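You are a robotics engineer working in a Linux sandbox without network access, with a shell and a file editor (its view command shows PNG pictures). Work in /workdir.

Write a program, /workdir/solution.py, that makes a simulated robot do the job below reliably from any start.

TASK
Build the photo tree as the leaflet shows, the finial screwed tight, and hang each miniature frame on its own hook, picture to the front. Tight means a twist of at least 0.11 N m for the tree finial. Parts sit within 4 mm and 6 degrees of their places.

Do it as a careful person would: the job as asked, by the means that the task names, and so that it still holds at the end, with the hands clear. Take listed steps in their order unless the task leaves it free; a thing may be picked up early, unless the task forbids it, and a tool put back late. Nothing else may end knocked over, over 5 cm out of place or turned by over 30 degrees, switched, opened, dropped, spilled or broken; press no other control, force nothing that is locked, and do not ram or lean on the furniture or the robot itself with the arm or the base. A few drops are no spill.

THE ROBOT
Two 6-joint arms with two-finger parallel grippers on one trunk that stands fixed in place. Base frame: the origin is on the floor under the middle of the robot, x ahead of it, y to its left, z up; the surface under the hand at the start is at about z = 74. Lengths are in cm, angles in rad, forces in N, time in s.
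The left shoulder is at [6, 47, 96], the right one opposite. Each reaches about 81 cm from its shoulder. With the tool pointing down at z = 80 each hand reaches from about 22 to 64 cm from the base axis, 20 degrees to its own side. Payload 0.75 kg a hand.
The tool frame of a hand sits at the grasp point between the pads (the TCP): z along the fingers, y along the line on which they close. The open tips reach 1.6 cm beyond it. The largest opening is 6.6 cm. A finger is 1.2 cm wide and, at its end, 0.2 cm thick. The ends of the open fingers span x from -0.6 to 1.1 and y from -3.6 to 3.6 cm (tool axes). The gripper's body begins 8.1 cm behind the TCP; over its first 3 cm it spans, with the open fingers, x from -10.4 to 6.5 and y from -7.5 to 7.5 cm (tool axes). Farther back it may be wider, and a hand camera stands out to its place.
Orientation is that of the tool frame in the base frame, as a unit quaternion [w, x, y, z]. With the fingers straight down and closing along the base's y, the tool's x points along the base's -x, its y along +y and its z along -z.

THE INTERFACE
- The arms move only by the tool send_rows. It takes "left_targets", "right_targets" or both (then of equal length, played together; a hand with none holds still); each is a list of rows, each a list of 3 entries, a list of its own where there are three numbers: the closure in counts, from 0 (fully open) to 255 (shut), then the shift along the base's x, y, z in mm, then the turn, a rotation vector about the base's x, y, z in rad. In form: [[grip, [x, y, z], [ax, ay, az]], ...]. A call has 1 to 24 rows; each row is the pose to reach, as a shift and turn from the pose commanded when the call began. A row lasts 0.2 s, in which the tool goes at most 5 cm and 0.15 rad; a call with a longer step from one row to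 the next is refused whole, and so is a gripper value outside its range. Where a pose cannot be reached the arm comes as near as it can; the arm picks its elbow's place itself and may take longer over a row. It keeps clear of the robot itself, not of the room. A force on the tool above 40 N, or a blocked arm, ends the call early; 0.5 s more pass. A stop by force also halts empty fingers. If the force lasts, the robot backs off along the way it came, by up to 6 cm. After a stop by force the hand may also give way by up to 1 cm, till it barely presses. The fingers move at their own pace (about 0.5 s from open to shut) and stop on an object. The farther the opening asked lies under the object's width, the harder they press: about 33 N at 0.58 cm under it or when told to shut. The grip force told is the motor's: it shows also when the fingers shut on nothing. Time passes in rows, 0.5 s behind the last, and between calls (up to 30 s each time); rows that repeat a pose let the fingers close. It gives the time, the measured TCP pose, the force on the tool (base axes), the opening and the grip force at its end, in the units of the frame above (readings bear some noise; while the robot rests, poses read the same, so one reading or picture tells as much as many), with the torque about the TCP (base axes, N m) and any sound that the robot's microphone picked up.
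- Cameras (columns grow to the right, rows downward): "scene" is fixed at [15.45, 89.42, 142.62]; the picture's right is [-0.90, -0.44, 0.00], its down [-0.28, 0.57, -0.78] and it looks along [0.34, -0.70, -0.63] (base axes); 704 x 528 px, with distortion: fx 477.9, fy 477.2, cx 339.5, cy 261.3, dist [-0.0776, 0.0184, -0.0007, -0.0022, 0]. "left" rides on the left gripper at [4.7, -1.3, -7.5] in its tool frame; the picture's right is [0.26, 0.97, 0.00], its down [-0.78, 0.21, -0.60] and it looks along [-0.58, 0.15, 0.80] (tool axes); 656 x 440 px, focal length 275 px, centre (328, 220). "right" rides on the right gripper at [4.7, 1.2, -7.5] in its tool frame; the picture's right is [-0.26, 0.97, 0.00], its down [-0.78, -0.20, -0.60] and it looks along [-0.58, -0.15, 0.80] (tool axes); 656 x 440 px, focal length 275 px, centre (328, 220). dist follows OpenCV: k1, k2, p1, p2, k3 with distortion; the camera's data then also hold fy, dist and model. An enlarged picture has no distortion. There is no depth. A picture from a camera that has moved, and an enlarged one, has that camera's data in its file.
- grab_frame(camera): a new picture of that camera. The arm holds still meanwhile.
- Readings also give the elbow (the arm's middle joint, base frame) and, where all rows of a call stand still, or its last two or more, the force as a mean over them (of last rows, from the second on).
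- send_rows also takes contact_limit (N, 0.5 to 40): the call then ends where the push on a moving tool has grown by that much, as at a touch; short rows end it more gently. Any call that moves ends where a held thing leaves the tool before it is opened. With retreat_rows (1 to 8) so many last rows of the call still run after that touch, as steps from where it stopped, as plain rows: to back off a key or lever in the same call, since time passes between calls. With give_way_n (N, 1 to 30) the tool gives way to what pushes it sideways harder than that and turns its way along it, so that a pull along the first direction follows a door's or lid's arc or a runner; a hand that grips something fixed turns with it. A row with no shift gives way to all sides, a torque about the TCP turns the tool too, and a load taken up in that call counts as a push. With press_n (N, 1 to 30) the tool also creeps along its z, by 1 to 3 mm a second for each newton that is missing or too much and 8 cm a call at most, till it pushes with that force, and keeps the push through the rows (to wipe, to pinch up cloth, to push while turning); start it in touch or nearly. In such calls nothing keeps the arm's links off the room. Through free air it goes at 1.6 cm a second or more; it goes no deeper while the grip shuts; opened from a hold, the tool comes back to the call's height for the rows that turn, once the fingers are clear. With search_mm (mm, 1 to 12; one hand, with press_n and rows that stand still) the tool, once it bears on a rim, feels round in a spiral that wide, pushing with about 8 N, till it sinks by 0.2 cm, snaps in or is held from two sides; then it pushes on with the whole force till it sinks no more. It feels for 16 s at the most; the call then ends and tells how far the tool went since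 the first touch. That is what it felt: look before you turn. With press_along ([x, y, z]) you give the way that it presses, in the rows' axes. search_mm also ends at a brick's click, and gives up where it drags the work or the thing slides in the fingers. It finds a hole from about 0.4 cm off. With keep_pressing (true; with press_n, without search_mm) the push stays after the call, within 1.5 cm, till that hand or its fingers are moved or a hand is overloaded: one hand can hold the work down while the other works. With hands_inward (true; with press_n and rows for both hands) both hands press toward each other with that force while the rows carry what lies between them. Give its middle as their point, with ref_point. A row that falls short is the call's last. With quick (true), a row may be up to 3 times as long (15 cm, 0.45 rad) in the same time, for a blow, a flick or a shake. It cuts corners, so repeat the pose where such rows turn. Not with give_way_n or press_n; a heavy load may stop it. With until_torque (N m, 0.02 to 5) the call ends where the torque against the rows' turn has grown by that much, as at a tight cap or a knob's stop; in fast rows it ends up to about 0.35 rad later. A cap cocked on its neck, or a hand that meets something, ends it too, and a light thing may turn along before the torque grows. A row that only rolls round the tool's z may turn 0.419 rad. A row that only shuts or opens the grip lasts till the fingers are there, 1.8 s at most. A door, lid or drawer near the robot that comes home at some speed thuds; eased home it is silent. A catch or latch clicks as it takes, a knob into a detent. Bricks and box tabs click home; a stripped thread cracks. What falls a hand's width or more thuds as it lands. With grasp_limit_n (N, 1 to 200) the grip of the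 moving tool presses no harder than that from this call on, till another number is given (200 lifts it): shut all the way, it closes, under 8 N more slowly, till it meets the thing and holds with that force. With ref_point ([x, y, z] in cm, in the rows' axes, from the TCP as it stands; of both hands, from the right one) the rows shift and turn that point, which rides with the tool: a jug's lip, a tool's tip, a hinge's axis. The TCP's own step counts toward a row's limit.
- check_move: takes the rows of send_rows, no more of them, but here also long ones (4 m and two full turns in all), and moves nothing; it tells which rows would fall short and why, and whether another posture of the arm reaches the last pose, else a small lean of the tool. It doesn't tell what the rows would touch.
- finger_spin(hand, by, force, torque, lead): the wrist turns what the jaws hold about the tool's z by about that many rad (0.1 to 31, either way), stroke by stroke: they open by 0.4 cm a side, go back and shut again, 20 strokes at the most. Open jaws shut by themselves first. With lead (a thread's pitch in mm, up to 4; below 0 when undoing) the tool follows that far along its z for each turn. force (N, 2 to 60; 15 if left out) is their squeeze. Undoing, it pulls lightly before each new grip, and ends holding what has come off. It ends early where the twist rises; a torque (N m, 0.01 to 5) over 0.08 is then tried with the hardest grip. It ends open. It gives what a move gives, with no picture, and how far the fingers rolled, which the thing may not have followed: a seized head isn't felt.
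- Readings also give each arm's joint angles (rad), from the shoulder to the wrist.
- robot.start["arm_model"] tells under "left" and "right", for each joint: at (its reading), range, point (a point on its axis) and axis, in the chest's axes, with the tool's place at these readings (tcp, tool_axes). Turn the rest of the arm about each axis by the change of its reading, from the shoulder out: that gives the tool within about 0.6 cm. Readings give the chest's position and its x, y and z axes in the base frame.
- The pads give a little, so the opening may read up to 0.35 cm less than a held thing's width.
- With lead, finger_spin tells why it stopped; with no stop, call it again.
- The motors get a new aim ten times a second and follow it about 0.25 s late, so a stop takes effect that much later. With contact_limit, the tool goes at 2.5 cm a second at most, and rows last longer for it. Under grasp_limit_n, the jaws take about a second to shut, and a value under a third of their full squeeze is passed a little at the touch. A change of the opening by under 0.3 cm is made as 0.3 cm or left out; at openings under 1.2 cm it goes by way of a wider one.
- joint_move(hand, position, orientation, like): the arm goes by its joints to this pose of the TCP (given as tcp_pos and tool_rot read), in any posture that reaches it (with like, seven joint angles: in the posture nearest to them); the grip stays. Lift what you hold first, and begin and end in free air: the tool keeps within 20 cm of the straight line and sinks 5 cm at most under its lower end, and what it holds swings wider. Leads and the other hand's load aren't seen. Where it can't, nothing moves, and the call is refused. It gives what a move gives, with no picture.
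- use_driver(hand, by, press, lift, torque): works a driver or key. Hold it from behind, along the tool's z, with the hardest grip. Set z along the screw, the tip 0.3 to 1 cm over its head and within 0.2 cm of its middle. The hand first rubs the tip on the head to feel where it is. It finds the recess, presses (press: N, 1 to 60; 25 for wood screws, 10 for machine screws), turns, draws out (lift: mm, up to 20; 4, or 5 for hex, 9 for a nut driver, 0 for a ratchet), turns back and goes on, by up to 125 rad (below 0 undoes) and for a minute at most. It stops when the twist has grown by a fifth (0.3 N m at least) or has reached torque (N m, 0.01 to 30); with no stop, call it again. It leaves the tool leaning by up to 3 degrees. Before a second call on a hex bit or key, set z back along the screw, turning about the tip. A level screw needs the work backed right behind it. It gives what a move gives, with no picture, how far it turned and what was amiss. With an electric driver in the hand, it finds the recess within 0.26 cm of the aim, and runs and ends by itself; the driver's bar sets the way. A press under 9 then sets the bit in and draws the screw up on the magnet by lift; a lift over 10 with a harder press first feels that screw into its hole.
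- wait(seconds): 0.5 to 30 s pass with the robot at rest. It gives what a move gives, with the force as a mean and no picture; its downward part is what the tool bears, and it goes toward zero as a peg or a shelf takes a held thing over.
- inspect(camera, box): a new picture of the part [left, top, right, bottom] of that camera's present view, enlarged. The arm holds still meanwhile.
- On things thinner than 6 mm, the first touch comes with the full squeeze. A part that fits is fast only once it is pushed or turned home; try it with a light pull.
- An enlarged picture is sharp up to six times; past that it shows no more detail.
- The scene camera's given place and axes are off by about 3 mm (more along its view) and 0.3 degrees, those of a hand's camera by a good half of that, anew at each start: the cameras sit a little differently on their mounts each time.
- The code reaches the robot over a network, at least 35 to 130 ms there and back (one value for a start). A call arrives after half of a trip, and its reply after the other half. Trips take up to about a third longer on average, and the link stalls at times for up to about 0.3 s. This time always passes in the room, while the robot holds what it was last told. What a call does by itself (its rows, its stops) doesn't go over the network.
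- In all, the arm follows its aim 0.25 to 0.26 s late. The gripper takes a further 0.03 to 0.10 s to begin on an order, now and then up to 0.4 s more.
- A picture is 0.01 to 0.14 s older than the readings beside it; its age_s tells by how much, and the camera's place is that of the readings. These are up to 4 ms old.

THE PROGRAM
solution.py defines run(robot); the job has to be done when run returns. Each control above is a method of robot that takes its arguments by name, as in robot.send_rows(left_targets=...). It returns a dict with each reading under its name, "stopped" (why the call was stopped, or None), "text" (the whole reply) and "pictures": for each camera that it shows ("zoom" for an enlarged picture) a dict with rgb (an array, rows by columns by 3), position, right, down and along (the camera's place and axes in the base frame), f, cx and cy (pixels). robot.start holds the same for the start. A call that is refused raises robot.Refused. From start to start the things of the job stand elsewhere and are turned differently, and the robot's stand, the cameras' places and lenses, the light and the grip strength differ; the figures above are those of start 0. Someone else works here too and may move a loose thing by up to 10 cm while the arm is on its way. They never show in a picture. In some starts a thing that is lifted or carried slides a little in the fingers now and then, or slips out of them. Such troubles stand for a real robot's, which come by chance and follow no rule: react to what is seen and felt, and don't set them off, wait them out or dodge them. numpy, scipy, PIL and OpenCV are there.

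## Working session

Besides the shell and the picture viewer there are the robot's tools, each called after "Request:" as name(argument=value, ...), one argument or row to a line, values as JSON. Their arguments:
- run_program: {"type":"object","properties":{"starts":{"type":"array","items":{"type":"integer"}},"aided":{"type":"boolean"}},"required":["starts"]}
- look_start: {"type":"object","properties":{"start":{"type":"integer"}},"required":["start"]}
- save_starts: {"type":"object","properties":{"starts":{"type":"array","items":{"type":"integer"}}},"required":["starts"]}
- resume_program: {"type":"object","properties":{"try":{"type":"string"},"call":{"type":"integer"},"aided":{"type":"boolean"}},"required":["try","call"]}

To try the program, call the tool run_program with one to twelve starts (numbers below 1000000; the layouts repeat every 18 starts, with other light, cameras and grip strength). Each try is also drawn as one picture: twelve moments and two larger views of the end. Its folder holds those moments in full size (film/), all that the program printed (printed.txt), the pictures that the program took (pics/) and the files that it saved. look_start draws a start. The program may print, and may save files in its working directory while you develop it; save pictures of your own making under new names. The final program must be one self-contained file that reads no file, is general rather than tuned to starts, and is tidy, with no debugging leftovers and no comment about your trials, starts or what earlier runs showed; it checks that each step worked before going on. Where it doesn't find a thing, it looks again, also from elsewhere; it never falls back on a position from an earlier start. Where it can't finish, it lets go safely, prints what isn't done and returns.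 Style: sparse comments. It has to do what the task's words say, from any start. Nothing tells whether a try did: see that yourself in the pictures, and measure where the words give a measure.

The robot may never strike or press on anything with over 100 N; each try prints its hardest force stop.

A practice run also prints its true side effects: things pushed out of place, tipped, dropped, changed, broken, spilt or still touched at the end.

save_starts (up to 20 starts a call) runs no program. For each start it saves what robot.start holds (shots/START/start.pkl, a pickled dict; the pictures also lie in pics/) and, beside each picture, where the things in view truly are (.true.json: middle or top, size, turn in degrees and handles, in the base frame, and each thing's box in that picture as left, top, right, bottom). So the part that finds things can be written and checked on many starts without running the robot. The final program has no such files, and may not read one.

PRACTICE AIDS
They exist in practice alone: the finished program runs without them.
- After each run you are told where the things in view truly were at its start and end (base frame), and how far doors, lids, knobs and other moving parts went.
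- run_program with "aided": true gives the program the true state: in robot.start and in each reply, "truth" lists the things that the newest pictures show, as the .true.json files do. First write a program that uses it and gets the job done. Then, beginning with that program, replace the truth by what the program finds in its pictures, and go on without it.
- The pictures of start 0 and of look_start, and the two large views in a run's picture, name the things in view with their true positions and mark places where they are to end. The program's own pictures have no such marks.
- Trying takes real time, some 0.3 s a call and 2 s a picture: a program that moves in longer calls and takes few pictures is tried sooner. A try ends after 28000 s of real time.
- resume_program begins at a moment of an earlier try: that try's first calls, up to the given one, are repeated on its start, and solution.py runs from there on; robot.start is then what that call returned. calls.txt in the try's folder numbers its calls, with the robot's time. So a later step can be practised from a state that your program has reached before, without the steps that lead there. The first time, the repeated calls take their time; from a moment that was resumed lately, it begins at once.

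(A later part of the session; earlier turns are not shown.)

```bash
cd /workdir; cp -r src /tmp/src_053; cp solution.py /tmp/solution_053.py; cat src/j_job.py | sed -n 1,380p
```

```text
# ---------------------------------------------------------------- handling

STROKE = 4.2
BAIL = Z * BAIL_TOP
STEADY = {"trunk": [0, 0, 90], "branch": [0, 0, 0, 61, -113], "finial": [0, 90], "frame": [0, -90, 90], "plate": [0, -90, 90]}
HANGING = np.array([0.1, 0.4, 0.05, 0.5 * DEG, 0.5 * DEG, 4 * DEG])
SLIDE = np.array([0.25, 0.01, 0.25, 0.2 * DEG, 3 * DEG, 0.2 * DEG])


def close_to(thing, point, radius):
    """The points of a thing's surface near a point of its own, in base axes."""
    cloud = thing.model.cloud if thing.model else point[None]
    return apply(thing.T, cloud[norm(cloud - point) < radius])


class Handler(Finder):
    """Takes parts and sets them down, watching them as it does."""

    def watch(self, arm, points, needed, wide=True, sure=0.0):
        """Measure from where the arm is: the whole view, then the region round the points from both cameras."""
        if arm.held:
            arm.held.loosen(SLIDE, PINCH)
        for doubt in (0.6, 2, 0):
            views = [self.look(arm.camera)] if wide else []
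            views.append(self.look(arm.camera, points))
            if self.lens(self.scene).shows(points).mean() > 0.3:
                views.append(self.look(self.scene, points))
            marks = {thing: [view[thing].match.mean() for view in views if thing in view and len(view[thing].P) > 14] for thing in needed}
            weak, wide = [thing for thing, mark in marks.items() if mark and (min(mark) < 0.35 or max(mark) < sure)], True
            if not weak:
                break
            note("WEAK", [(t.name, np.round(marks[t], 2)) for t in weak])  #D
            if doubt and set(weak) & set(self.tree()):
                self.follow_tree(arm.camera)
            for thing in weak:
                if thing is arm.held:
                    thing.loosen(doubt * (3 * SLIDE + spread(0, 0, 4, 4)), PINCH)
                else:
                    self.unsettle(thing, doubt)
        for thing in weak:
            if max(marks[thing]) < max(sure, 0.5) or (np.mean(marks[thing]) < 0.42 and thing not in self.tree()):
                raise Missing(thing)
        self.match = {thing: min(mark, default=9) for thing, mark in marks.items()}  #D

    def unsettle(self, thing, amount):
        """Allow that a thing has moved: within its play if it is in the tree, else with what it stands on."""
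        if thing in self.tree():
            self.stir(1.2 * amount, 3 * amount)
            thing.loosen(amount * spread(0.1, 0.15, 1, 3))
        elif thing.kind in ("board", "foot"):
            thing.loosen(amount * spread(0.5, 0, 0, 3))
        else:
            thing.loosen(amount * spread(0.6, 0.15, 2, 6))
            if thing.parent in (self.branch_board, self.frame_board):
                self.unsettle(thing.parent, amount / 2)

    def tree(self):
        """The parts that the foot carries."""
        things = [self.foot]
        for thing in things:
            things += [t for t in self.things if t.parent is thing]
        return things[1:]

    def covered(self, thing):
        """Whether it is a piece of the stem with the next one on top of it."""
        return any(thing is self.parts[a] and self.parts[b] in self.tree() for a, b in zip(STACK, [*STACK, "finial"][1:]))

    def stir(self, lean, spin):
        """The pieces of the stem have play, and may have moved within it. Those of the trunk tend to tip together."""
        together = np.zeros((len(self.belief.cov), 2))
        for thing in self.tree():
            if thing.name in STACK:
                thing.loosen(spread(0.005, 0.01 * lean, 0.5 * lean, spin))
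                together[thing.at][3:] = thing.base[:2, :3].T * lean * DEG * (thing.kind == "trunk")
            elif thing.kind == "frame":
                thing.loosen(spread(0.02, 0, lean, spin), apply(thing.local, BAIL))
        self.belief.cov += together @ together.T

    def assume_upright(self):
        for thing in self.tree():
            if thing.name in STACK:
                thing.put(thing.parent, shift(z=STACK[thing.name][1]) @ turn(Z, yaw_of(thing.local)), spread(0.03, 0.03, 0.3, 1))
            elif thing.kind == "frame" and thing.berth:
                thing.put(thing.parent, thing.berth.seat, HANGING, thing.pivot)

    def twists(self):
        return wrap(np.array([yaw_of(self.parts[name].T) for name in KNOTS]) - yaw_of(self.foot.T))

    def follow_tree(self, eye=None):
        """A frame's weight can tip the stem over to the end of its play, or back. The jolt can shift the frames."""
        tree = self.tree()
        frames = [thing for thing in tree if thing.kind == "frame"]
        for afresh in (False, True, True):
            if afresh:
                self.assume_upright()
            self.stir(1.6, 1.5)
            for frame in frames:
                frame.loosen(HANGING)
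            pictures = [self.shoot(self.scene, np.vstack([outline_of(thing) for thing in tree])), eye and self.shoot(eye)]
            views = [fit(self.belief, picture, targets, self.things)
                     for targets in ([t for t in self.things if t not in frames], frames) for picture in pictures if picture]
            marks = [s.match.mean() for view in views for t, s in view.items() if t in tree and len(s.P) > 20]
            note("tree", np.round((inv(self.foot.T) @ self.parts["finial"].T)[:2, 3], 2), self.twists(), np.round(sorted(marks)[:3], 2))  #D
            if min(marks, default=1) > 0.35:
                return

    def grip(self, arm, part, grasp, way, back=BACK_OFF, squeeze=200):
        """Close the hand on a part where it rests; `way` are the poses it is to have afterwards."""
        self.park(self.other(arm))
        self.travel(arm, backed(part.T @ grasp.T, back), [T @ grasp.T for T in [part.T, *way]], grasp.wide)
        self.unsettle(part, 0.4)
        for ahead, within, tries in ((2.4, 0.2, 2), (0, 0.12, 6)):
            before = apply(part.T @ grasp.T, PINCH)
            self.watch(arm, close_to(part, apply(grasp.T, PINCH), 4.5), [part])
            note("confirm", part.name, f"{self.match.get(part, 0):.2f}", np.round(10 * (apply(part.T @ grasp.T, PINCH) - before), 1))  #D
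            if norm(apply(part.T @ grasp.T, PINCH) - before) > 0.8:
                raise Trouble(f"the {part.name} has moved")
            arm.settle(backed(part.T @ grasp.T, ahead), within, tries=tries)
        miss = gap(arm.T, part.T @ grasp.T)  #D
        arm.jaws(0, grasp_limit_n=squeeze)
        note("gripped", part.name, arm.opening, grasp.width, mm(miss))  #D
        if not max(grasp.width - 0.4, grasp.width / 3) < arm.opening < grasp.width + 0.3:
            part.failed.append(grasp.T)
            self.let_go(arm, grasp.wide, back)
            raise Missing(part)

    def hold(self, arm, part, grasp, berth):
        self.grip(arm, part, grasp, berth.way, berth.back)
        part.pass_to(arm, spread(0.1, 0.1, 1.5, 1.5) * (1 if grasp.firm else 2))
        arm.held, arm.grasp = part, grasp

    def take(self, arm, part, grasp, berth):
        self.hold(arm, part, grasp, berth)
        if berth.kind == "hook":
            self.unhook(arm, berth)
        else:
            arm.line(pose(berth.owner.T[:3, :3] @ berth.shifts[0]) @ arm.T, 0.8)
            if berth.owner in (self.branch_board, self.frame_board):
                self.unsettle(berth.owner, 0.2)
        local = part.local  #D
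        self.watch(arm, outline_of(part), [part])
        note("in hand", part.name, f"{self.match.get(part, 0):.2f}", mm(gap(part.local, local)))  #D
        if part.tumbled:
            self.read_face(part, self.shoot(arm.camera, outline_of(part)))

    def unhook(self, arm, berth):
        lift, out = berth.shifts
        for _ in range(4):
            arm.settle(self.tool_for(arm, berth, lift), 0.2, apply(arm.held.local, BAIL), 2)
            self.follow_tree(arm.camera)
            self.measure(arm, berth, BAIL, False)
            if self.offset(arm, berth, BAIL)[2] > 0.75:
                break
        arm.line(self.tool_for(arm, berth, out), 0.8)

    def let_go(self, arm, opening, back=BACK_OFF):
        arm.held = None
        arm.jaws(opening)
        arm.line(backed(arm.T, back))

    def leave(self, arm, berth, sigma):
        part = arm.held
        self.place(part, berth.owner, berth.seat, sigma, berth)
        self.let_go(arm, arm.grasp.wide, berth.back)
        if berth.kind == "hook":
            self.follow_tree(arm.camera)
        self.watch(arm, outline_of(part), [part], sure=0.62)
        note("left", part.name, f"{self.match.get(part, 0):.2f}", mm(gap(part.local, berth.seat)))  #D

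    def tool_for(self, arm, berth, d):
        """The tool pose that holds the part shifted by d from its seat."""
        return berth.base @ pose(d) @ berth.seat @ inv(arm.held.local)

    def approach(self, arm, berth):
        seated = self.tool_for(arm, berth, 0 * Z)
        self.travel(arm, self.tool_for(arm, berth, berth.shifts[-1]), [seated, backed(seated, berth.back)])

    def offset(self, arm, berth, point=0 * Z):
        return gap(inv(berth.base) @ arm.held.T @ pose(point), berth.seat @ pose(point))

    def measure(self, arm, berth, point, wide=True):
        """Look at a point of the held part and at the place where it is to go."""
        part = arm.held
        local = part.local  #D
        points = np.vstack([close_to(part, point, 3.3), close_to(berth.owner, apply(berth.seat, point), 3.3)])
        branches = [thing for thing in self.tree() if thing.parent is berth.owner and thing.kind == "branch"]
        self.watch(arm, points, [part, berth.owner, *branches], wide)
        note("measure", f"{self.match.get(part, 0):.2f} {self.match.get(berth.owner, 0):.2f}", mm(self.offset(arm, berth)), "slid", mm(gap(part.local, local)), f"doubt {part.doubt(berth.owner, point):.3f}")  #D

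    def sink(self, arm, berth, aside, step=0.4):
        """Lower the part toward its seat till it stops."""
        stalls, height = 0, self.offset(arm, berth)[2]
        while stalls < 2 and height > -0.3:
            before = height
            arm.line(self.tool_for(arm, berth, aside + Z * (height - step)), 0.4, touching=True)
            height = self.offset(arm, berth)[2]
            stalls = stalls + 1 + (height < 0.15) if before - height < 0.1 else 0
            note("  down", mm(self.offset(arm, berth)), arm.reply[arm.name + "_wrist_force"])  #D

    def coax(self, arm, berth, entry):
        """Nudge a flat part across its slot till the lower corner drops in, then along it to the end, and straighten it."""
        origin, along = arm.held.local[:3, 3], berth.seat[:3, 0]
        for _ in range(7):
            self.unsettle(berth.owner, 0.15)
            self.measure(arm, berth, 0 * Z, False)
            miss = self.offset(arm, entry)[:3]
            if miss[2] > 0.42:
                arm.urge(-0.25 * np.sign(miss[1]) * berth.base[:3, 1], origin)
            elif miss @ along < 0.2:
                arm.urge(0.3 * berth.T[:3, 0], origin)
            else:
                self.sink(arm, entry, 0.35 * along)
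                return self.sink(arm, berth, 0.05 * along)

    def insert(self, arm, berth):
        """Slide the held part down onto a tenon or into a slot. If it catches, try a little to each side."""
        origin, entry = arm.held.local[:3, 3], berth
        if arm.held.kind in ("plate", "frame"):
            # A flat part goes in by one corner, and the end of the slot then lines it up.
            entry = peg(berth.owner, shift(z=berth.depth - 0.24) @ berth.seat @ shift(x=-0.25) @ turn(Y, 6), 0.55)
        self.approach(arm, berth)
        self.measure(arm, berth, 0 * Z)
        for aside in 0.07 * np.array([0 * X, 0 * X, -Y, Y, X, -X, 0 * X]):
            arm.settle(self.tool_for(arm, entry, Z * (entry.depth + 0.45)), 0.15, origin, 3)
            self.measure(arm, berth, 0 * Z, False)
            arm.settle(self.tool_for(arm, entry, aside + Z * (entry.depth + 0.15)), 0.06, origin, 8, (1, 1, 2.5))
            note("ready", mm(self.offset(arm, entry)))  #D
            self.sink(arm, entry, aside)
            if entry is not berth:
                self.coax(arm, berth, entry)
            self.stir(0.6, 0.5)
            self.measure(arm, berth, 0 * Z, berth.owner in self.tree())
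            miss = self.offset(arm, berth)[:3]
            if -0.35 < miss[2] < max(0.2, berth.depth - 0.9) and norm(miss[:2]) < 0.5:
                return
            arm.line(self.tool_for(arm, berth, miss * (1, 1, 0) + Z * (entry.depth + 0.7)), 0.8)
            if berth.owner in self.tree():
                self.follow_tree(arm.camera)
        raise Trouble(f"the {arm.held.name} does not go in")

    def guide(self, arm, berth, d):
        """Bring the bail of the held frame to this offset from its seat. The hook gives way easily."""
        for leeway in (0.3, 0.3, 0.7) if d[2] > 0.5 else (0.7,) * 3:
            arm.settle(self.tool_for(arm, berth, d), 0.17, apply(arm.held.local, BAIL), 4)
            self.stir(0.3, 0.3)
            self.measure(arm, berth, BAIL - Z, False)
            if (abs(self.offset(arm, berth, BAIL)[:3] - d) < (0.4, leeway, 0.45)).all():
                return
        raise Trouble(f"the {arm.held.name} frame misses its hook")

    def hang(self, arm, berth):
        (lift, out), stages = berth.shifts, []
        if norm(self.offset(arm, berth, BAIL)[:3]) > 1.6:
            self.approach(arm, berth)
            stages = [out + Y * 0.9, lift]
        self.stir(0.7, 1)
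        self.measure(arm, berth, BAIL - Z)
        for _ in range(3):
            # A bail that bears on the prong would drag the branch along, so it is shifted in the air.
            for d in stages or [0.7 * lift + Y * self.offset(arm, berth, BAIL)[1], 0.7 * lift]:
                self.guide(arm, berth, d)
            self.guide(arm, berth, Z * 0.15)
            stages = []
            if abs(self.offset(arm, berth, BAIL)[1]) < 0.25:
                return

    def lay(self, arm, berth):
        self.approach(arm, berth)
        self.measure(arm, berth, 0 * Z)
        arm.settle(self.tool_for(arm, berth, Z * 0.5), 0.2, arm.held.local[:3, 3], 3)
        self.sink(arm, berth, 0 * Z)

    def set_down(self, arm, berth):
        how, doubt = {"hook": (self.hang, HANGING),
                      "table": (self.lay, spread(0.3, 0.1, 2, 4))}.get(berth.kind, (self.insert, spread(0.05, 0.15, 1.5, 3)))
        try:
            how(arm, berth)
        except Trouble:
            if arm.holds() and norm(self.offset(arm, berth)[:3]) < norm(berth.shifts[-1]) - 0.5:
                start = self.offset(arm, berth)[:3] * (1, 1, 0)
                for d in berth.shifts:
                    arm.line(self.tool_for(arm, berth, start + d), 0.8)
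            raise
        self.leave(arm, berth, doubt)


# ---------------------------------------------------------------- the job

def in_way(model, T, sweep, margin):
    return any(FOOT.clearance(apply(inv(at) @ T, model.cloud), margin) < margin for at in sweep)


class Job(Handler):
    def __init__(self, robot):
        super().__init__(robot)
        self.surveyed, self.site, self.done, self.touch_ups = False, None, [], 0

    def plan(self, part, goals, stops, patience=3):
        """Plan straight to a goal, or else by way of other hooks or places on the table, which are kept in `stops`."""
        holder = next((arm for arm in self.arms if arm.held is part), None)
        start = None if holder else self.berth_of(part)
        planner = Planner(self, part, holder)
        found = planner.plan(start, goals)
        for enough in (8, 14, np.inf, np.inf)[:patience + 1]:
            if not found or found[-1] > enough:
                stops += self.spare_hooks(part) if enough == 8 and part.kind == "frame" else self.free_spots(part) if patience else []
                found = planner.plan(start, goals, stops, 4)
        return found

    def bring(self, part, goals):
        """Get the part into a hand that can put it at one of the goals. Returns that arm and goal."""
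        stops = []
        for arm in self.arms:
            if arm.held is not part:
                self.put_by(arm.held)
        for _ in range(10):
            free = part.parent in (None, self.table)
            if free:
                self.unsink(part)
            found = self.plan(part, goals, stops)
            if not found and free:
                self.shove(part)
                raise Missing(part)
            if not found:
                raise Trouble(f"no way to handle the {part.name}")
            arm, grasp, berth, _ = found
            note("plan", part.name, arm.name, "goal" if berth in goals else (berth.kind, np.round(berth.T[:3, 3], 1)), np.round(grasp.T[:3, 1:3].T.ravel(), 2), f"{found[-1]:.1f}")  #D
            if arm.held is not part:
                self.take(arm, part, grasp, self.berth_of(part))
                snap(self, part.name + " in hand")  #D
            elif berth in goals:
                return arm, berth
            else:
                self.set_down(arm, berth)
        raise Trouble(f"the {part.name} does not get to its place")

    def unsink(self, part):
        """A part that was measured to lie a little inside the table, a board or the foot lies on top of it."""
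        cloud = apply(part.T, part.model.cloud)
        lift = max(TABLE - cloud[:, 2].min(), 0)
        for thing, top in ((self.branch_board, BOARD_TOP), (self.frame_board, BOARD_TOP), (self.foot, FOOT_TOP)):
            local = apply(inv(thing.T), cloud)
            sunk = top - local[thing.model.depth(local * (1, 1, 0) + Z * top / 2) < -0.25, 2].min(initial=top)
            lift = max(lift, sunk * (sunk < 0.45))
        part.nudge(np.r_[lift * Z, 0, 0, 0])
        part.loosen(spread(0, lift, 0, 0))

    def put_by(self, part, avoid=()):
        """Move a part, if one is given, to a free place on the table."""
        if part:
            self.set_down(*self.bring(part, self.free_spots(part, avoid)))

    def berth_of(self, part):
        if part.berth:
            return Berth(part.berth.kind, part.parent, part.local, part.berth.shifts, pivot=part.pivot)
        return Berth("table", self.table, inv(self.table.T) @ part.T, [Z * 3.0])

    def free_spots(self, part, avoid=(), count=80):
        """Places on the table for the part, within reach, clear of other things and of the foot at the poses to avoid."""
        room, spots, model = Room(self, self.left, [part]), [], part.model
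        rests = [(rest_on(model, turn(X, tilt)), 0.5 + 2 * (part.kind in ("frame", "plate")) + 6 * (part.kind == "plate" and not tilt))
                 for tilt in STEADY[part.kind]]
        if self.tree() and part.kind == "frame":
            avoid = [self.foot.T @ shift(x=x) for x in (-10, 0, 10)]
        if part.parent in self.arms and not part.parent.grasp.firm:
            rests.append((rest_on(model, facing(0, 20) @ pose(R=part.local), 0.3), 20))
        for i in range(30 * count):
            rest, cost = rests[len(spots) % len(rests) if i % 3 else 0]
            seat = shift(*RANDOM.uniform((-50, 6), (50, 36))) @ turn(Z, RANDOM.uniform(0, 360)) @ rest
            T, points = self.table.T @ seat, apply(seat, model.points)
            if (len(spots) < count and min(norm((T[:3, 3] - arm.shoulder)[:2]) for arm in self.arms) < 64 and points[:, 1].min() > 2
                    and LEAFLET.clearance(points, 2) >= 2 and room.to_things(model, T, 2.5) >= 2.5 and not in_way(model, T, avoid, 4)):
                spots.append(Berth("table", self.table, seat, [Z * 3.0], cost))
        return spots

    def shove(self, part):
        """Push a part that no grasp fits toward a free place, with the shut fingers."""
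        spots = np.array([spot.T[:3, 3] for spot in self.free_spots(part, count=150)])
        cloud, centre, shut = apply(part.T, part.model.cloud), apply(part.T, part.model.centre), finger_model(0.0)
        turns = np.array([facing(yaw, pitch) @ turn(Z, roll) @ pose(-PINCH)
```

```bash
cd /workdir; cat src/j_job.py | sed -n 380,742p
```

```text
        turns = np.array([facing(yaw, pitch) @ turn(Z, roll) @ pose(-PINCH)
                          for yaw, pitch, roll in grid(range(0, 360, 20), range(5, 70, 15), (0, 90, 180))])
        turns[:, 2, 3] = cloud[:, 2].min() + min(np.ptp(cloud[:, 2]) / 3, 0.4) - (turns[:, 2, :3] @ shut.points.T).min(1)
        rooms, options = Planner(self, part).rooms, []
        for way in around(Z, X, 20):
            if min(rooms[self.left].to_things(part.model, pose(way * d + Z * 0.6) @ part.T, 1) for d in (1, 2, 3, 4)) > 0:
                behind = ((cloud - centre) @ way)[abs((cloud - centre) @ cross(Z, way)) < 0.8].min() - 1.3
                paths = np.stack([pose(centre * (1, 1, 0) + way * (behind + d)) @ turns @ shift(z=-back)
                                  for d, back in ((0, 3), (0, 0), (2, 0), (4, 0), (6, 0), (6, 3))], 1)
                left = norm((spots - centre - 5 * way)[:, :2]).min()
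                for arm in self.arms if left < max(norm((spots - centre)[:, :2]).min(), 4) else ():
                    costs = arm.strain(paths).max(1)[:, 0] + left - 2 * paths[:, 1, 2, 2] ** 2
                    options += [(cost, arm, path) for cost, path in zip(costs, paths) if cost < np.inf]
        for _, arm, path in sorted(options, key=lambda option: option[0]):
            if (all(shut.clearance(apply(inv(T), cloud), 1) > 0.3 for T in path[:2])
                    and all(rooms[arm].freedom(q, 0, 0.5) > 0.06 for q in arm.angles(path)[:, 0])):
                note("shove", part.name, arm.name, np.round(path[4, :3, 3] - path[1, :3, 3], 1), np.round(path[1, :3, 2], 2))  #D
                self.park(self.other(arm))
                self.travel(arm, path[0], path, 0.01)
                before = part.T
                self.watch(arm, outline_of(part), [part])
                path = pose(part.T[:3, 3] - before[:3, 3]) @ path
                arm.settle(path[1], 0.12, tries=3, touching=True)
                arm.line(path[4], 0.5, touching=True)
                return arm.line(path[5])

    def hooks(self):
        return [hook(self.parts[name], side) for name, side in HOOKS.values()]

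    def spare_hooks(self, part):
        return [berth for berth in self.hooks() if not self.obstacles(part, berth)]

    def obstacles(self, frame, berth):
        """The parts that stand or hang where this frame would have to pass to get onto the hook."""
        sweep, tree = np.vstack([apply(T, frame.model.cloud) for T in (berth.T, *berth.way)]), self.tree()
        parts = [t for t in self.things if t.name in ORDER and t is not frame and (t.kind == "frame" or t not in tree)]
        return [t for t in parts if t.model.clearance(apply(inv(t.T), sweep), 2) < (0.1 if t in tree else 1.2)]

    def goals_for(self, name):
        parts = self.parts
        if name in HOOKS:
            return [hook(parts[HOOKS[name][0]], HOOKS[name][1])]
        if name == "plate":
            return [peg(self.foot, shift(0, SLOT_Y, FOOT_TOP - SLOT_DEPTH), SLOT_DEPTH)]
        if name == "finial":
            return [stud(parts["threaded trunk"])]
        owner, height, depth = STACK[name]
        square = 90 * round((yaw_of(self.foot.T) - yaw_of(parts[owner].T)) / 90)
        turns = (0, 90, 180, 270) if parts[name].kind == "trunk" else (0,)
        return [peg(parts[owner], shift(z=height) @ turn(Z, square + a), depth, 3 * (a > 0)) for a in turns]

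    def rehearse(self, site, bound):
        """What the job would cost with the foot at this site. The steps that are most often cramped come first."""
        kept, whole = [(t, t.parent, t.local) for t in self.things], 0
        for name in ("finial", "plate", "threaded trunk", "long", *HOOKS):
            self.foot.local = site
            for earlier in ORDER[:ORDER.index(name)]:
                goal = self.goals_for(earlier)[0]
                self.parts[earlier].parent, self.parts[earlier].local = goal.owner, goal.seat
            part, goals = self.parts[name], self.goals_for(name)
            found = self.plan(part, goals, [], 0) if part.kind in ("frame", "plate") else Planner(self, part).plan(goals[0], goals[:1])
            whole += found[-1] * (1.5 if name == "plate" else 0.5) if found else 15 if name in HOOKS else 60
            whole += 8 * len(self.obstacles(part, goals[0])) if name in HOOKS else 0
            if name == "finial":
                whole += min(1.5 * self.spinner(goals[0].T)[0], 100)
                whole += 20 * (not Planner(self, part).plan(self.berth_of(part), [self.berth_of(part)]))
            for thing, parent, local in kept:
                thing.parent, thing.local = parent, local
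            if whole > bound:
                break
        return whole

    def choose_site(self):
        """Where the foot should stand so that both arms reach what they have to."""
        room = Room(self, self.left, [t for t in self.things if t.kind != "board"])
        best, least, front = self.foot.T, np.inf, max(self.table.T[0, 3] + 7.2, 36.5)
        for x, reach, yaw in grid(front + np.array([1.5, 0, 3]), (50, 49, 51, 47.7, 52, 46.5), (20, 25)):
            y = self.left.shoulder[1] - np.sqrt(max(reach ** 2 - (x - self.left.shoulder[0]) ** 2, 0))
            site = pose((x, y, TABLE)) @ turn(Z, yaw - 90)
            if room.to_things(FOOT, site, 1) > 0.7:
                cost = self.rehearse(site, least - yaw / 5) + yaw / 5
                note("site", x, y, yaw, f"{cost:.1f}")  #D
                if cost < least:
                    best, least = site, cost
        return best

    def spinner(self, T):
        """Cost, arm and grasp for turning a finial at this pose: upright, the wrist wound back for a stroke."""
        options = []
        for arm in self.arms:
            grasp = Grasp(Z * 2.0, X, -Z, 0, 2.56, 0, 0.9, pinch=Z * 0.7)
            wound = np.nan_to_num(arm.angles(T @ grasp.T)[0, 5]) * arm.side - STROKE / 2
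            grasp.T = grasp.T @ turn(Z, wound / DEG)
            options.append((arm.strain(np.array([T @ grasp.T @ shift(z=-back) for back in (0, 2.6)])).max(0)[0], arm, grasp))
        return min(options, key=lambda option: option[0])

    def stroke(self, arm, steps):
        """Turn the gripped finial by one stroke of the wrist. Tells whether it came tight."""
        twists = [0, 0]
        for _ in range(steps):
            arm.roll(STROKE / steps, 0.1 / steps)
            twists.append(arm.twist())
            if twists[-1] > 0.26 or min(twists[-3:]) > 0.17:
                note("tight", np.round(twists[2:], 2))  #D
                return True
        note("stroke", np.round(twists[2:], 2), arm.opening)  #D
        return False

    def screw(self):
        finial = self.parts["finial"]
        _, arm, grasp = self.spinner(finial.T)
        self.grip(arm, finial, grasp, [], 2.6, squeeze=24)
        try:
            for _ in range(16):
                wound = arm.q[5]
                if self.stroke(arm, 3 if finial.local[2, 3] > TRUNK_TOP + HUB_TOP + 0.2 else 15):
                    snap(self, "tight")  #D
                    arm.roll(-0.5)
                    return self.untwist(arm)
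                arm.jaws(grasp.wide)
                arm.roll((arm.q[5] - wound) * arm.side)
                finial.nudge(np.r_[0, 0, -0.07 * (finial.local[2, 3] > TRUNK_TOP + HUB_TOP), 0, 0, 0])
                finial.loosen(spread(0.02, 0.06, 0.3, 0))
                self.stir(0.2, 1.5)
                self.watch(arm, close_to(finial, 0 * Z, 3.3), [finial], False)
                note("finial at", np.round(finial.local[:3, 3] - Z * 7.5, 2), mm(gap(arm.T, finial.T @ grasp.T)), self.twists())  #D
                arm.settle(finial.T @ grasp.T, 0.12)
                arm.jaws(0)
            raise Trouble("the finial does not come tight")
        finally:
            self.let_go(arm, grasp.wide + 0.7, 2.6)

    def untwist(self, arm):
        """Tightening winds up the play in the stem. Turn the branches square with the foot, the lowest first."""
        def measured(spin):
            self.stir(0.2, spin)
            self.look(self.scene, np.vstack([outline_of(self.parts[name]) for name in KNOTS]))
            self.look(arm.camera)
            note("twists", self.twists(), arm.twist())  #D
            return self.twists()

        twists = measured(3)
        for level, (within, lead) in enumerate(((2, 1), (2, 1), (1.2, 0))):
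            for _ in range(7):
                angle = np.clip(twists[level] + lead * np.sign(twists[level]), twists[-1] - 13, twists[-1] + 13)
                if abs(twists[level]) < within or abs(angle) < 1:
                    break
                arm.roll(angle * DEG)
                for name in ("upper trunk", "threaded trunk"):
                    self.parts[name].nudge(np.r_[0, 0, 0, 0, 0, -angle * DEG / 2])
                twists = measured(0.5 + abs(angle) / 4)

    def drag(self, goal):
        """Slide the foot by its tenon toward the goal. It is too heavy to lift."""
        foot, d = self.foot, gap(goal, self.foot.T)
        start, *stops = [Berth("table", self.table, inv(self.table.T) @ nudged(foot.T, d * share), [0 * Z], 15 * (1 - share))
                         for share in (0, 1, 0.8, 0.6, 0.4, 0.2)]
        planner = Planner(self, foot)
        for _, grasp in planner.options:
            grasp.cost -= abs(unit(d[:3]) @ (foot.T @ grasp.T)[:3, 1])
        found = planner.plan(start, stops)
        if not found:
            raise Trouble("the foot is out of reach")
        arm, grasp, goal = *found[:2], found[2].T
        if not grasp.firm:
            goal = nudged(foot.T, d * (0.35, 0.35, 0, 0, 0, 0))
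        self.grip(arm, foot, grasp, [goal], squeeze=200 if grasp.firm else 14)
        foot.pass_to(arm, spread(0.1, 0.01, 0.1, 1))
        try:
            for _ in range(3):
                d = gap(goal, foot.T) * (1, 1, 1, 0, 0, 1)
                if norm(d[:2]) > 0.4 or abs(d[5]) > 3 * DEG:
                    arm.line(nudged(foot.T, d) @ inv(foot.local), 0.8, touching=True)
                    note("drag", mm(gap(foot.T, goal)), arm.reply[arm.name + "_wrist_force"], arm.opening)  #D
            arm.slack_off()
        finally:
            foot.put(None, pose(np.r_[foot.T[:2, 3], TABLE], levelled(foot.T)), np.zeros(6))
            self.let_go(arm, grasp.wide)
            self.lose(foot)
        if not self.pin_down(foot, foot.T, []):
            raise Missing(foot)
        note("foot", mm(gap(foot.T, goal)))  #D

    def place_foot(self):
        self.site = self.choose_site() if self.site is None else self.site
        for _ in range(7):
            goal, d = self.site, gap(self.site, self.foot.T)
            if norm(d[:2]) < 0.8 and abs(d[5]) < 4 * DEG:
                return
            if norm(d[:2]) < 9 * abs(d[5]):
                # The grip can turn the foot only while it slides, so it goes out and back.
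                room, half = Room(self, self.left, [self.foot]), goal @ turn(Z, -d[5] / DEG / 2)
                goal = max((pose(way * 6 * abs(d[5])) @ half for way in around(Z, X, 45) if way[0] > -0.1),
                           key=lambda T: room.to_things(FOOT, T, 1))
                d = gap(goal, self.foot.T)
            sweep = [nudged(self.foot.T, d * share) for share in np.linspace(0.1, 1, 10)]
            for part in [t for t in self.things if t.parent is None and t.kind not in ("board", "foot")]:
                if in_way(part.model, part.T, sweep, 0.8):
                    self.put_by(part, sweep)
            self.drag(goal)

    def seated(self, name):
        part, point = self.parts[name], pose(BAIL if name in HOOKS else 0 * Z)
        room = {"frame": (0.5, 1.3, 0.5, 20, 20, 35), "finial": (0.4, 0.4, 0.8, 12, 12, 360)}.get(part.kind, (0.3, 0.3, 0.3, 6, 6, 10))
        return part in self.things and any(
            part.parent is goal.owner and (abs(gap(part.local @ point, goal.seat @ point)) < room * spread(1, 1, 1, 1)).all()
            for goal in self.goals_for(name))

    def square_up(self):
        """Take the tree by its finial and set the stem upright, the branches square with the foot."""
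        finial = self.parts["finial"]
        _, arm, grasp = self.spinner(finial.T)
        self.grip(arm, finial, grasp, [], 2.6, squeeze=24)
        try:
            tool = inv(finial.T) @ arm.T
            self.assume_upright()
            arm.settle(finial.T @ tool, 0.15, tries=3, touching=True)
            self.untwist(arm)
        finally:
            self.let_go(arm, grasp.wide + 0.7, 2.6)
        self.follow_tree(arm.camera)

    def straighten(self, name):
        """If a frame hangs askew or off the middle of its hook, set it right there. Tells whether it was touched."""
        frame, goal = self.parts[name], self.goals_for(name)[0]
        miss = gap(frame.local, goal.seat)
        found = (abs(miss[1]) > 0.3 or abs(miss[5]) > 5 * DEG) and Planner(self, frame).plan(self.berth_of(frame), [goal])
        if found:
            note("straighten", name, mm(miss), found[0].name, found[-1])  #D
            self.done.remove(name)
            self.hold(found[0], frame, found[1], goal)
            self.set_down(found[0], goal)
        return bool(found)

    def inspect(self):
        """Look the finished tree over from two sides. Tells whether it stands as it should."""
        self.review()
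        self.look(self.gaze(apply(self.foot.T, 16 * Z), 28) or self.scene)
        for arm in self.arms:
            self.park(arm)
        for thing, sight in self.look(self.scene, np.vstack([outline_of(thing) for thing in self.tree()])).items():
            if thing.kind == "frame" and self.read_face(thing, sight.picture) and not self.seated(thing.name):
                self.view_face(thing)
        snap(self, "inspected")  #D
        self.done = [name for name in self.done if name not in HOOKS or self.seated(name)]
        top = inv(self.foot.T) @ self.parts["finial"].T
        note("FINAL", np.round(top[:2, 3], 2), self.twists(), [mm(gap(self.parts[n].local, self.goals_for(n)[0].seat))[[1, 5]].round().tolist() for n in HOOKS], len(self.done))  #D
        # Tightening leaves the trunk pieces turned a little beyond their branches, so there is less room that way.
        if norm(top[:2, 3]) > 0.3 or self.twists().min() < -3.5 or self.twists().max() > 2.7:
            self.square_up()
            return False
        if not set(ORDER) <= set(self.done):
            return False
        self.touch_ups += 1
        return self.touch_ups > 2 or not any([self.straighten(name) for name in HOOKS])

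    def mount(self, name):
        part = self.parts[name]
        if not self.seated(name):
            for other in self.obstacles(part, self.goals_for(name)[0]) if name in HOOKS else ():
                self.put_by(other)
            self.set_down(*self.bring(part, self.goals_for(name)))
            if part.tumbled:
                self.view_face(part)
        if not self.seated(name):
            raise Trouble(f"the {name} does not sit right")
        if name == "finial":
            snap(self, "on stud")  #D
            self.screw()

    def relocate(self, thing):
        """Find a thing again, first near its last place."""
        note("RELOCATE", thing.name)  #D
        centre = apply(thing.T, thing.model.centre)
        berths = self.homes(thing) + [thing.berth] * bool(thing.berth)
        if thing.name in ORDER and all(name in self.done for name in ORDER[:min(ORDER.index(thing.name), len(STACK))]):
            hooks = [b for b in self.hooks() if thing.kind == "frame"]
            berths += [Berth(b.kind, b.owner, shift(y=y) @ b.seat, b.shifts, pivot=b.pivot) for b in hooks for y in (-0.8, 0, 0.8)]
            berths += self.goals_for(thing.name)
        near = [apply(berth.T, thing.model.centre) for berth in berths]
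        self.locate(thing, [np.vstack([patch(centre, 13)] + [p for p in near if norm((p - centre)[:2]) < 13])], berths)
        if thing.name in self.done and (thing is self.foot and not self.tree() or thing is not self.foot and not self.seated(thing.name)):
            self.done.remove(thing.name)

    def review(self):
        """Look over the whole workplace and find what is no longer where it was."""
        for thing in self.things:
            if thing.parent not in self.arms:
                self.unsettle(thing, 0.15)
        if self.tree():
            self.follow_tree()
        amiss = []
        for group in ([t for t in self.things if t.T[1, 3] * side > -8] for side in (1, -1)):
            seen = self.look(self.scene, np.vstack([outline_of(t) for t in group]), 2)
            amiss += [t for t in group if t in seen and len(seen[t].P) > 12 and seen[t].match.mean() < 0.3 and t.parent not in self.arms]
            note("review", {t.name[:5]: f"{s.match.mean():.2f}" for t, s in seen.items() if s.match.mean() < 0.5})  #D
        for thing in sorted(set(amiss), key=lambda t: (t.kind not in ("board", "foot"), -t.T[2, 3])):
            seen = self.look(self.scene, outline_of(thing), 2)
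            if thing in seen and seen[thing].match.mean() < 0.35 and not self.covered(thing):
                self.relocate(thing)

    def recover(self, trouble):
        """Get the hands free and learn how things stand."""
        for arm in self.arms:
            if arm.held and not arm.holds():
                part, arm.held = arm.held, None
                self.place(part, None, part.T, np.zeros(6))
                self.lose(part)
            if not arm.held and Room(self, arm).freedom(arm.true_angles(arm.q), arm.opening) < 1:
                self.let_go(arm, min(arm.opening + 0.6, OPEN), 3)
        if isinstance(trouble, Missing) and trouble.args[0].parent not in self.arms and not self.covered(trouble.args[0]):
            self.lose(trouble.args[0])
        for arm in self.arms:
            if isinstance(trouble, Unseen):
                self.put_by(arm.held)
            self.park(arm)
        self.review()
        for thing in list(self.lost):
            self.relocate(thing)

    def work(self):
        """Go through the steps that are still to do."""
        for name in ["foot", *ORDER]:
            if name not in self.done:
                snap(self, name)  #D
                self.place_foot() if name == "foot" else self.mount(name)
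                self.done.append(name)
        for arm in self.arms:
            self.park(arm)

    def give_up(self):
        for arm in self.arms:
                self.put_by(arm.held)
                if arm.held:
                    self.let_go(arm, OPEN, 2)
                self.park(arm)
        print("Not done:", ", ".join(name for name in ORDER if name not in self.done) or "the tree does not stand square")

    def build(self):
        trouble, setbacks = None, []
        while setbacks.count(len(self.done)) < 9 and len(setbacks) < 50:
            try:
                if not self.surveyed:
                    self.survey()
                elif trouble:
                    self.recover(trouble)
                self.surveyed, trouble = True, None
                self.work()
                if self.inspect():
                    return
            except Exception as error:
                trouble = error
                print(f"Recovering after {len(self.done)} steps: {error}")
                _trouble(self, error)  #D
                snap(self, "trouble")  #D
            setbacks.append(len(self.done))
        self.give_up()


def run(robot):
    Job(robot).build()
```

View /workdir/runs/053_start110/film.png

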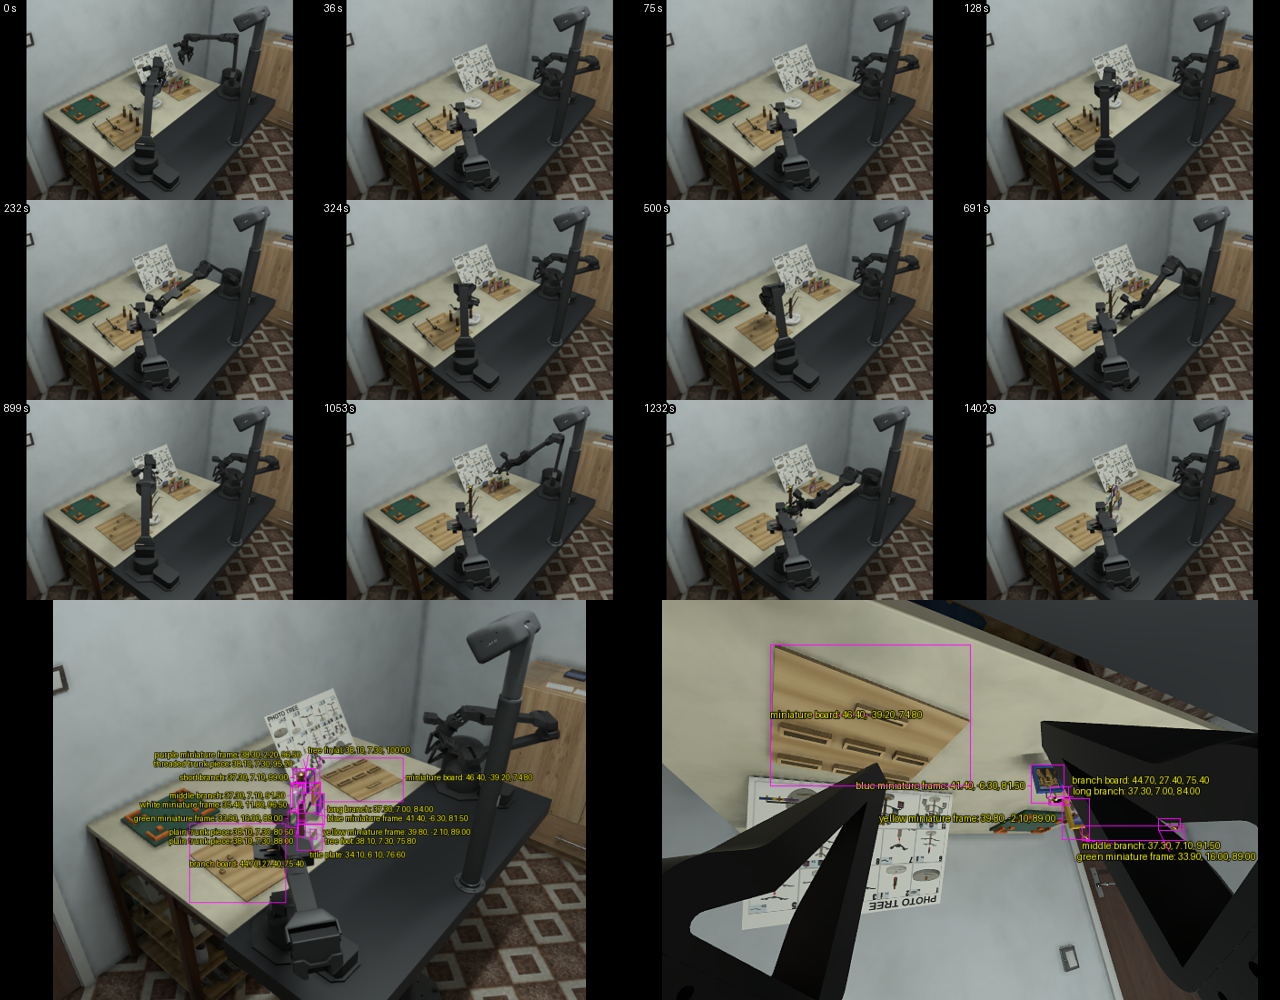

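View /workdir/runs/053_start116/film.png

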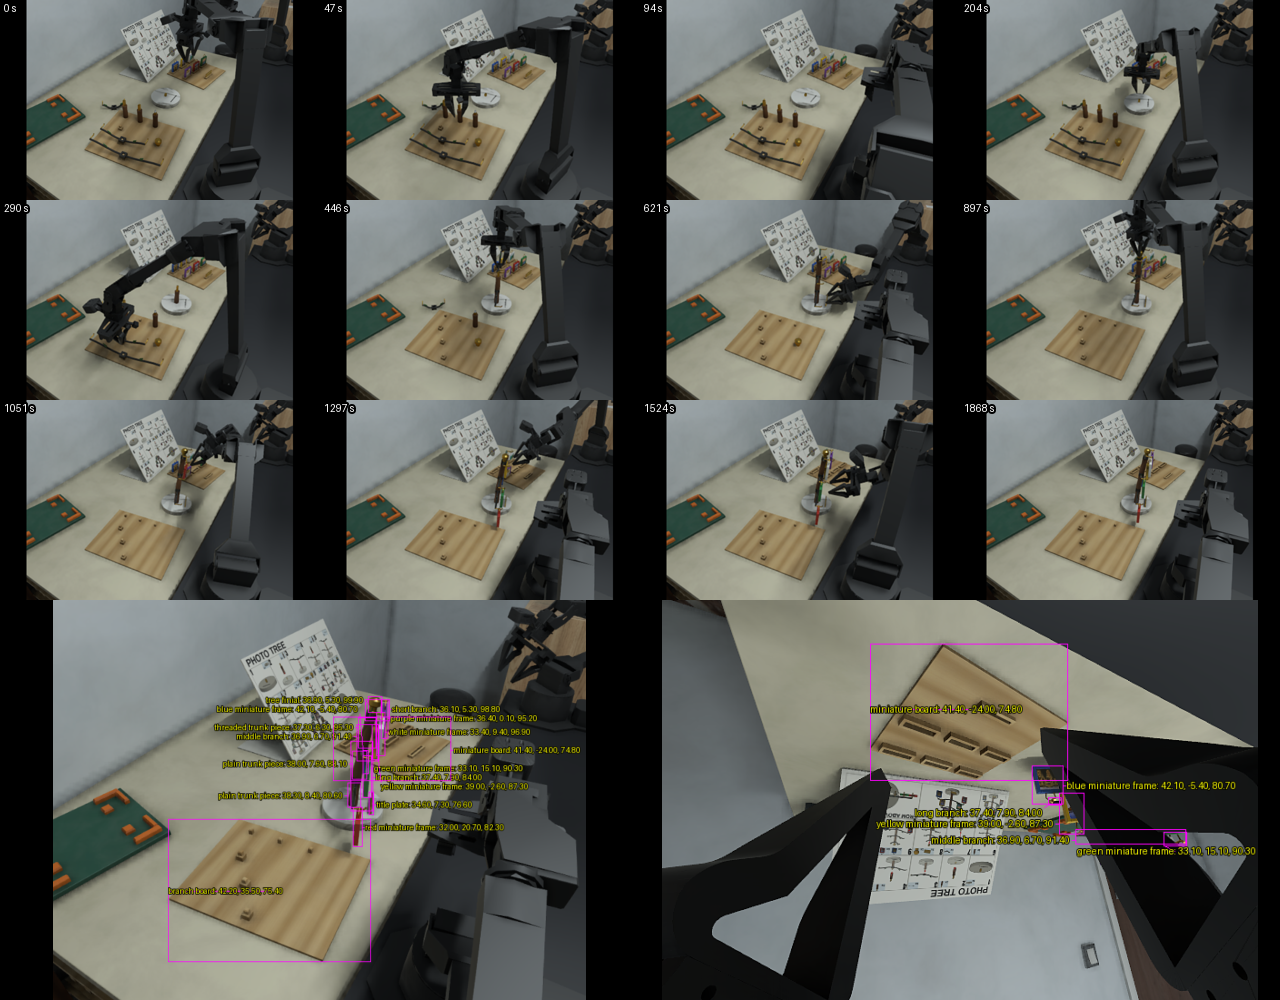

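```bash
cd /workdir; cat runs/053_start110/printed.txt; cat runs/053_start116/printed.txt; cat runs/053_start115/printed.txt; ls runs/053_start110 ; ls runs/053_start110/pics | wc -l; ls runs/053_start110/pics | head; head -20 runs/053_start110/calls.txt; cat dev/common.py
```

```text
Recovering after 1 steps: stopped in row 9 (left hand): the held thing left the tool; the commanded pose is now the measured one
Recovering after 7 steps: the plate has to be found again
Recovering after 2 steps: stopped in row 9 (left hand): the held thing left the tool; the commanded pose is now the measured one
Recovering after 15 steps: the left arm cannot reach there
Recovering after 15 steps: the left arm cannot reach there
Recovering after 15 steps: the left arm cannot reach there
Recovering after 15 steps: the left arm cannot reach there
Recovering after 14 steps: the left arm cannot reach there
Recovering after 15 steps: the left arm cannot reach there
Recovering after 15 steps: the left arm cannot reach there
Recovering after 14 steps: the left arm cannot reach there
Recovering after 15 steps: the left arm cannot reach there
Recovering after 15 steps: the left arm cannot reach there
Not done: the tree does not stand square
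Recovering after 8 steps: the finial has to be found again
Recovering after 8 steps: no way to handle the finial
Recovering after 8 steps: no way to handle the finial
Recovering after 8 steps: no way to handle the finial
Recovering after 8 steps: no way to handle the finial
Recovering after 8 steps: no way to handle the finial
calls.txt
film
film.png
pics
printed.txt
solution.py
772
000_left.json
000_left.png
000_right.json
000_right.png
000_scene.json
000_scene.png
009_zoom.json
009_zoom.png
010_zoom.json
010_zoom.png
1 0.9 s joint_move
2 5.3 s send_rows
3 6.5 s joint_move
4 7.3 s joint_move
5 10.9 s send_rows
6 12.2 s joint_move
7 12.2 s inspect
8 13.4 s inspect
9 15.0 s inspect
10 16.2 s inspect
11 20.2 s joint_move
12 24.0 s send_rows
13 25.0 s send_rows
14 25.0 s grab_frame
15 25.4 s inspect
16 25.7 s grab_frame
17 28.8 s send_rows
18 30.4 s send_rows
19 30.5 s grab_frame
20 30.9 s inspect
import sys,pickle,glob,json,os
import numpy as np
from PIL import Image, ImageDraw
np.set_printoptions(precision=3, suppress=True, linewidth=200)
def source(upto='z'):
    return ''.join(open(f).read() for f in sorted(glob.glob('/workdir/src/*.py')) if os.path.basename(f)[0]<=upto)
def rundir(run): return sorted(glob.glob(f'/workdir/runs/{run}*'))[0]
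def loadlog(run): return pickle.load(open(rundir(run)+'/log.pkl','rb'))
def bright(a): return (255*(np.clip(a,0,255)/255.)**0.7).astype(np.uint8)
def sheet(ims,cols=3,sc=1.0,out='/tmp/m.png',labels=None):
    ims=[Image.fromarray(i) for i in ims]
    W=int(max(i.width for i in ims)*sc);H=int(max(i.height for i in ims)*sc)
    m=Image.new('RGB',(W*min(cols,len(ims)),H*((len(ims)+cols-1)//cols)))
    for k,i in enumerate(ims):
        if sc!=1: i=i.resize((int(i.width*sc),int(i.height*sc)),Image.LANCZOS)
        if labels: ImageDraw.Draw(i).text((3,3),str(labels[k]),fill=(255,255,0))
        m.paste(i,((k%cols)*W,(k//cols)*H))
    m.save(out)
```

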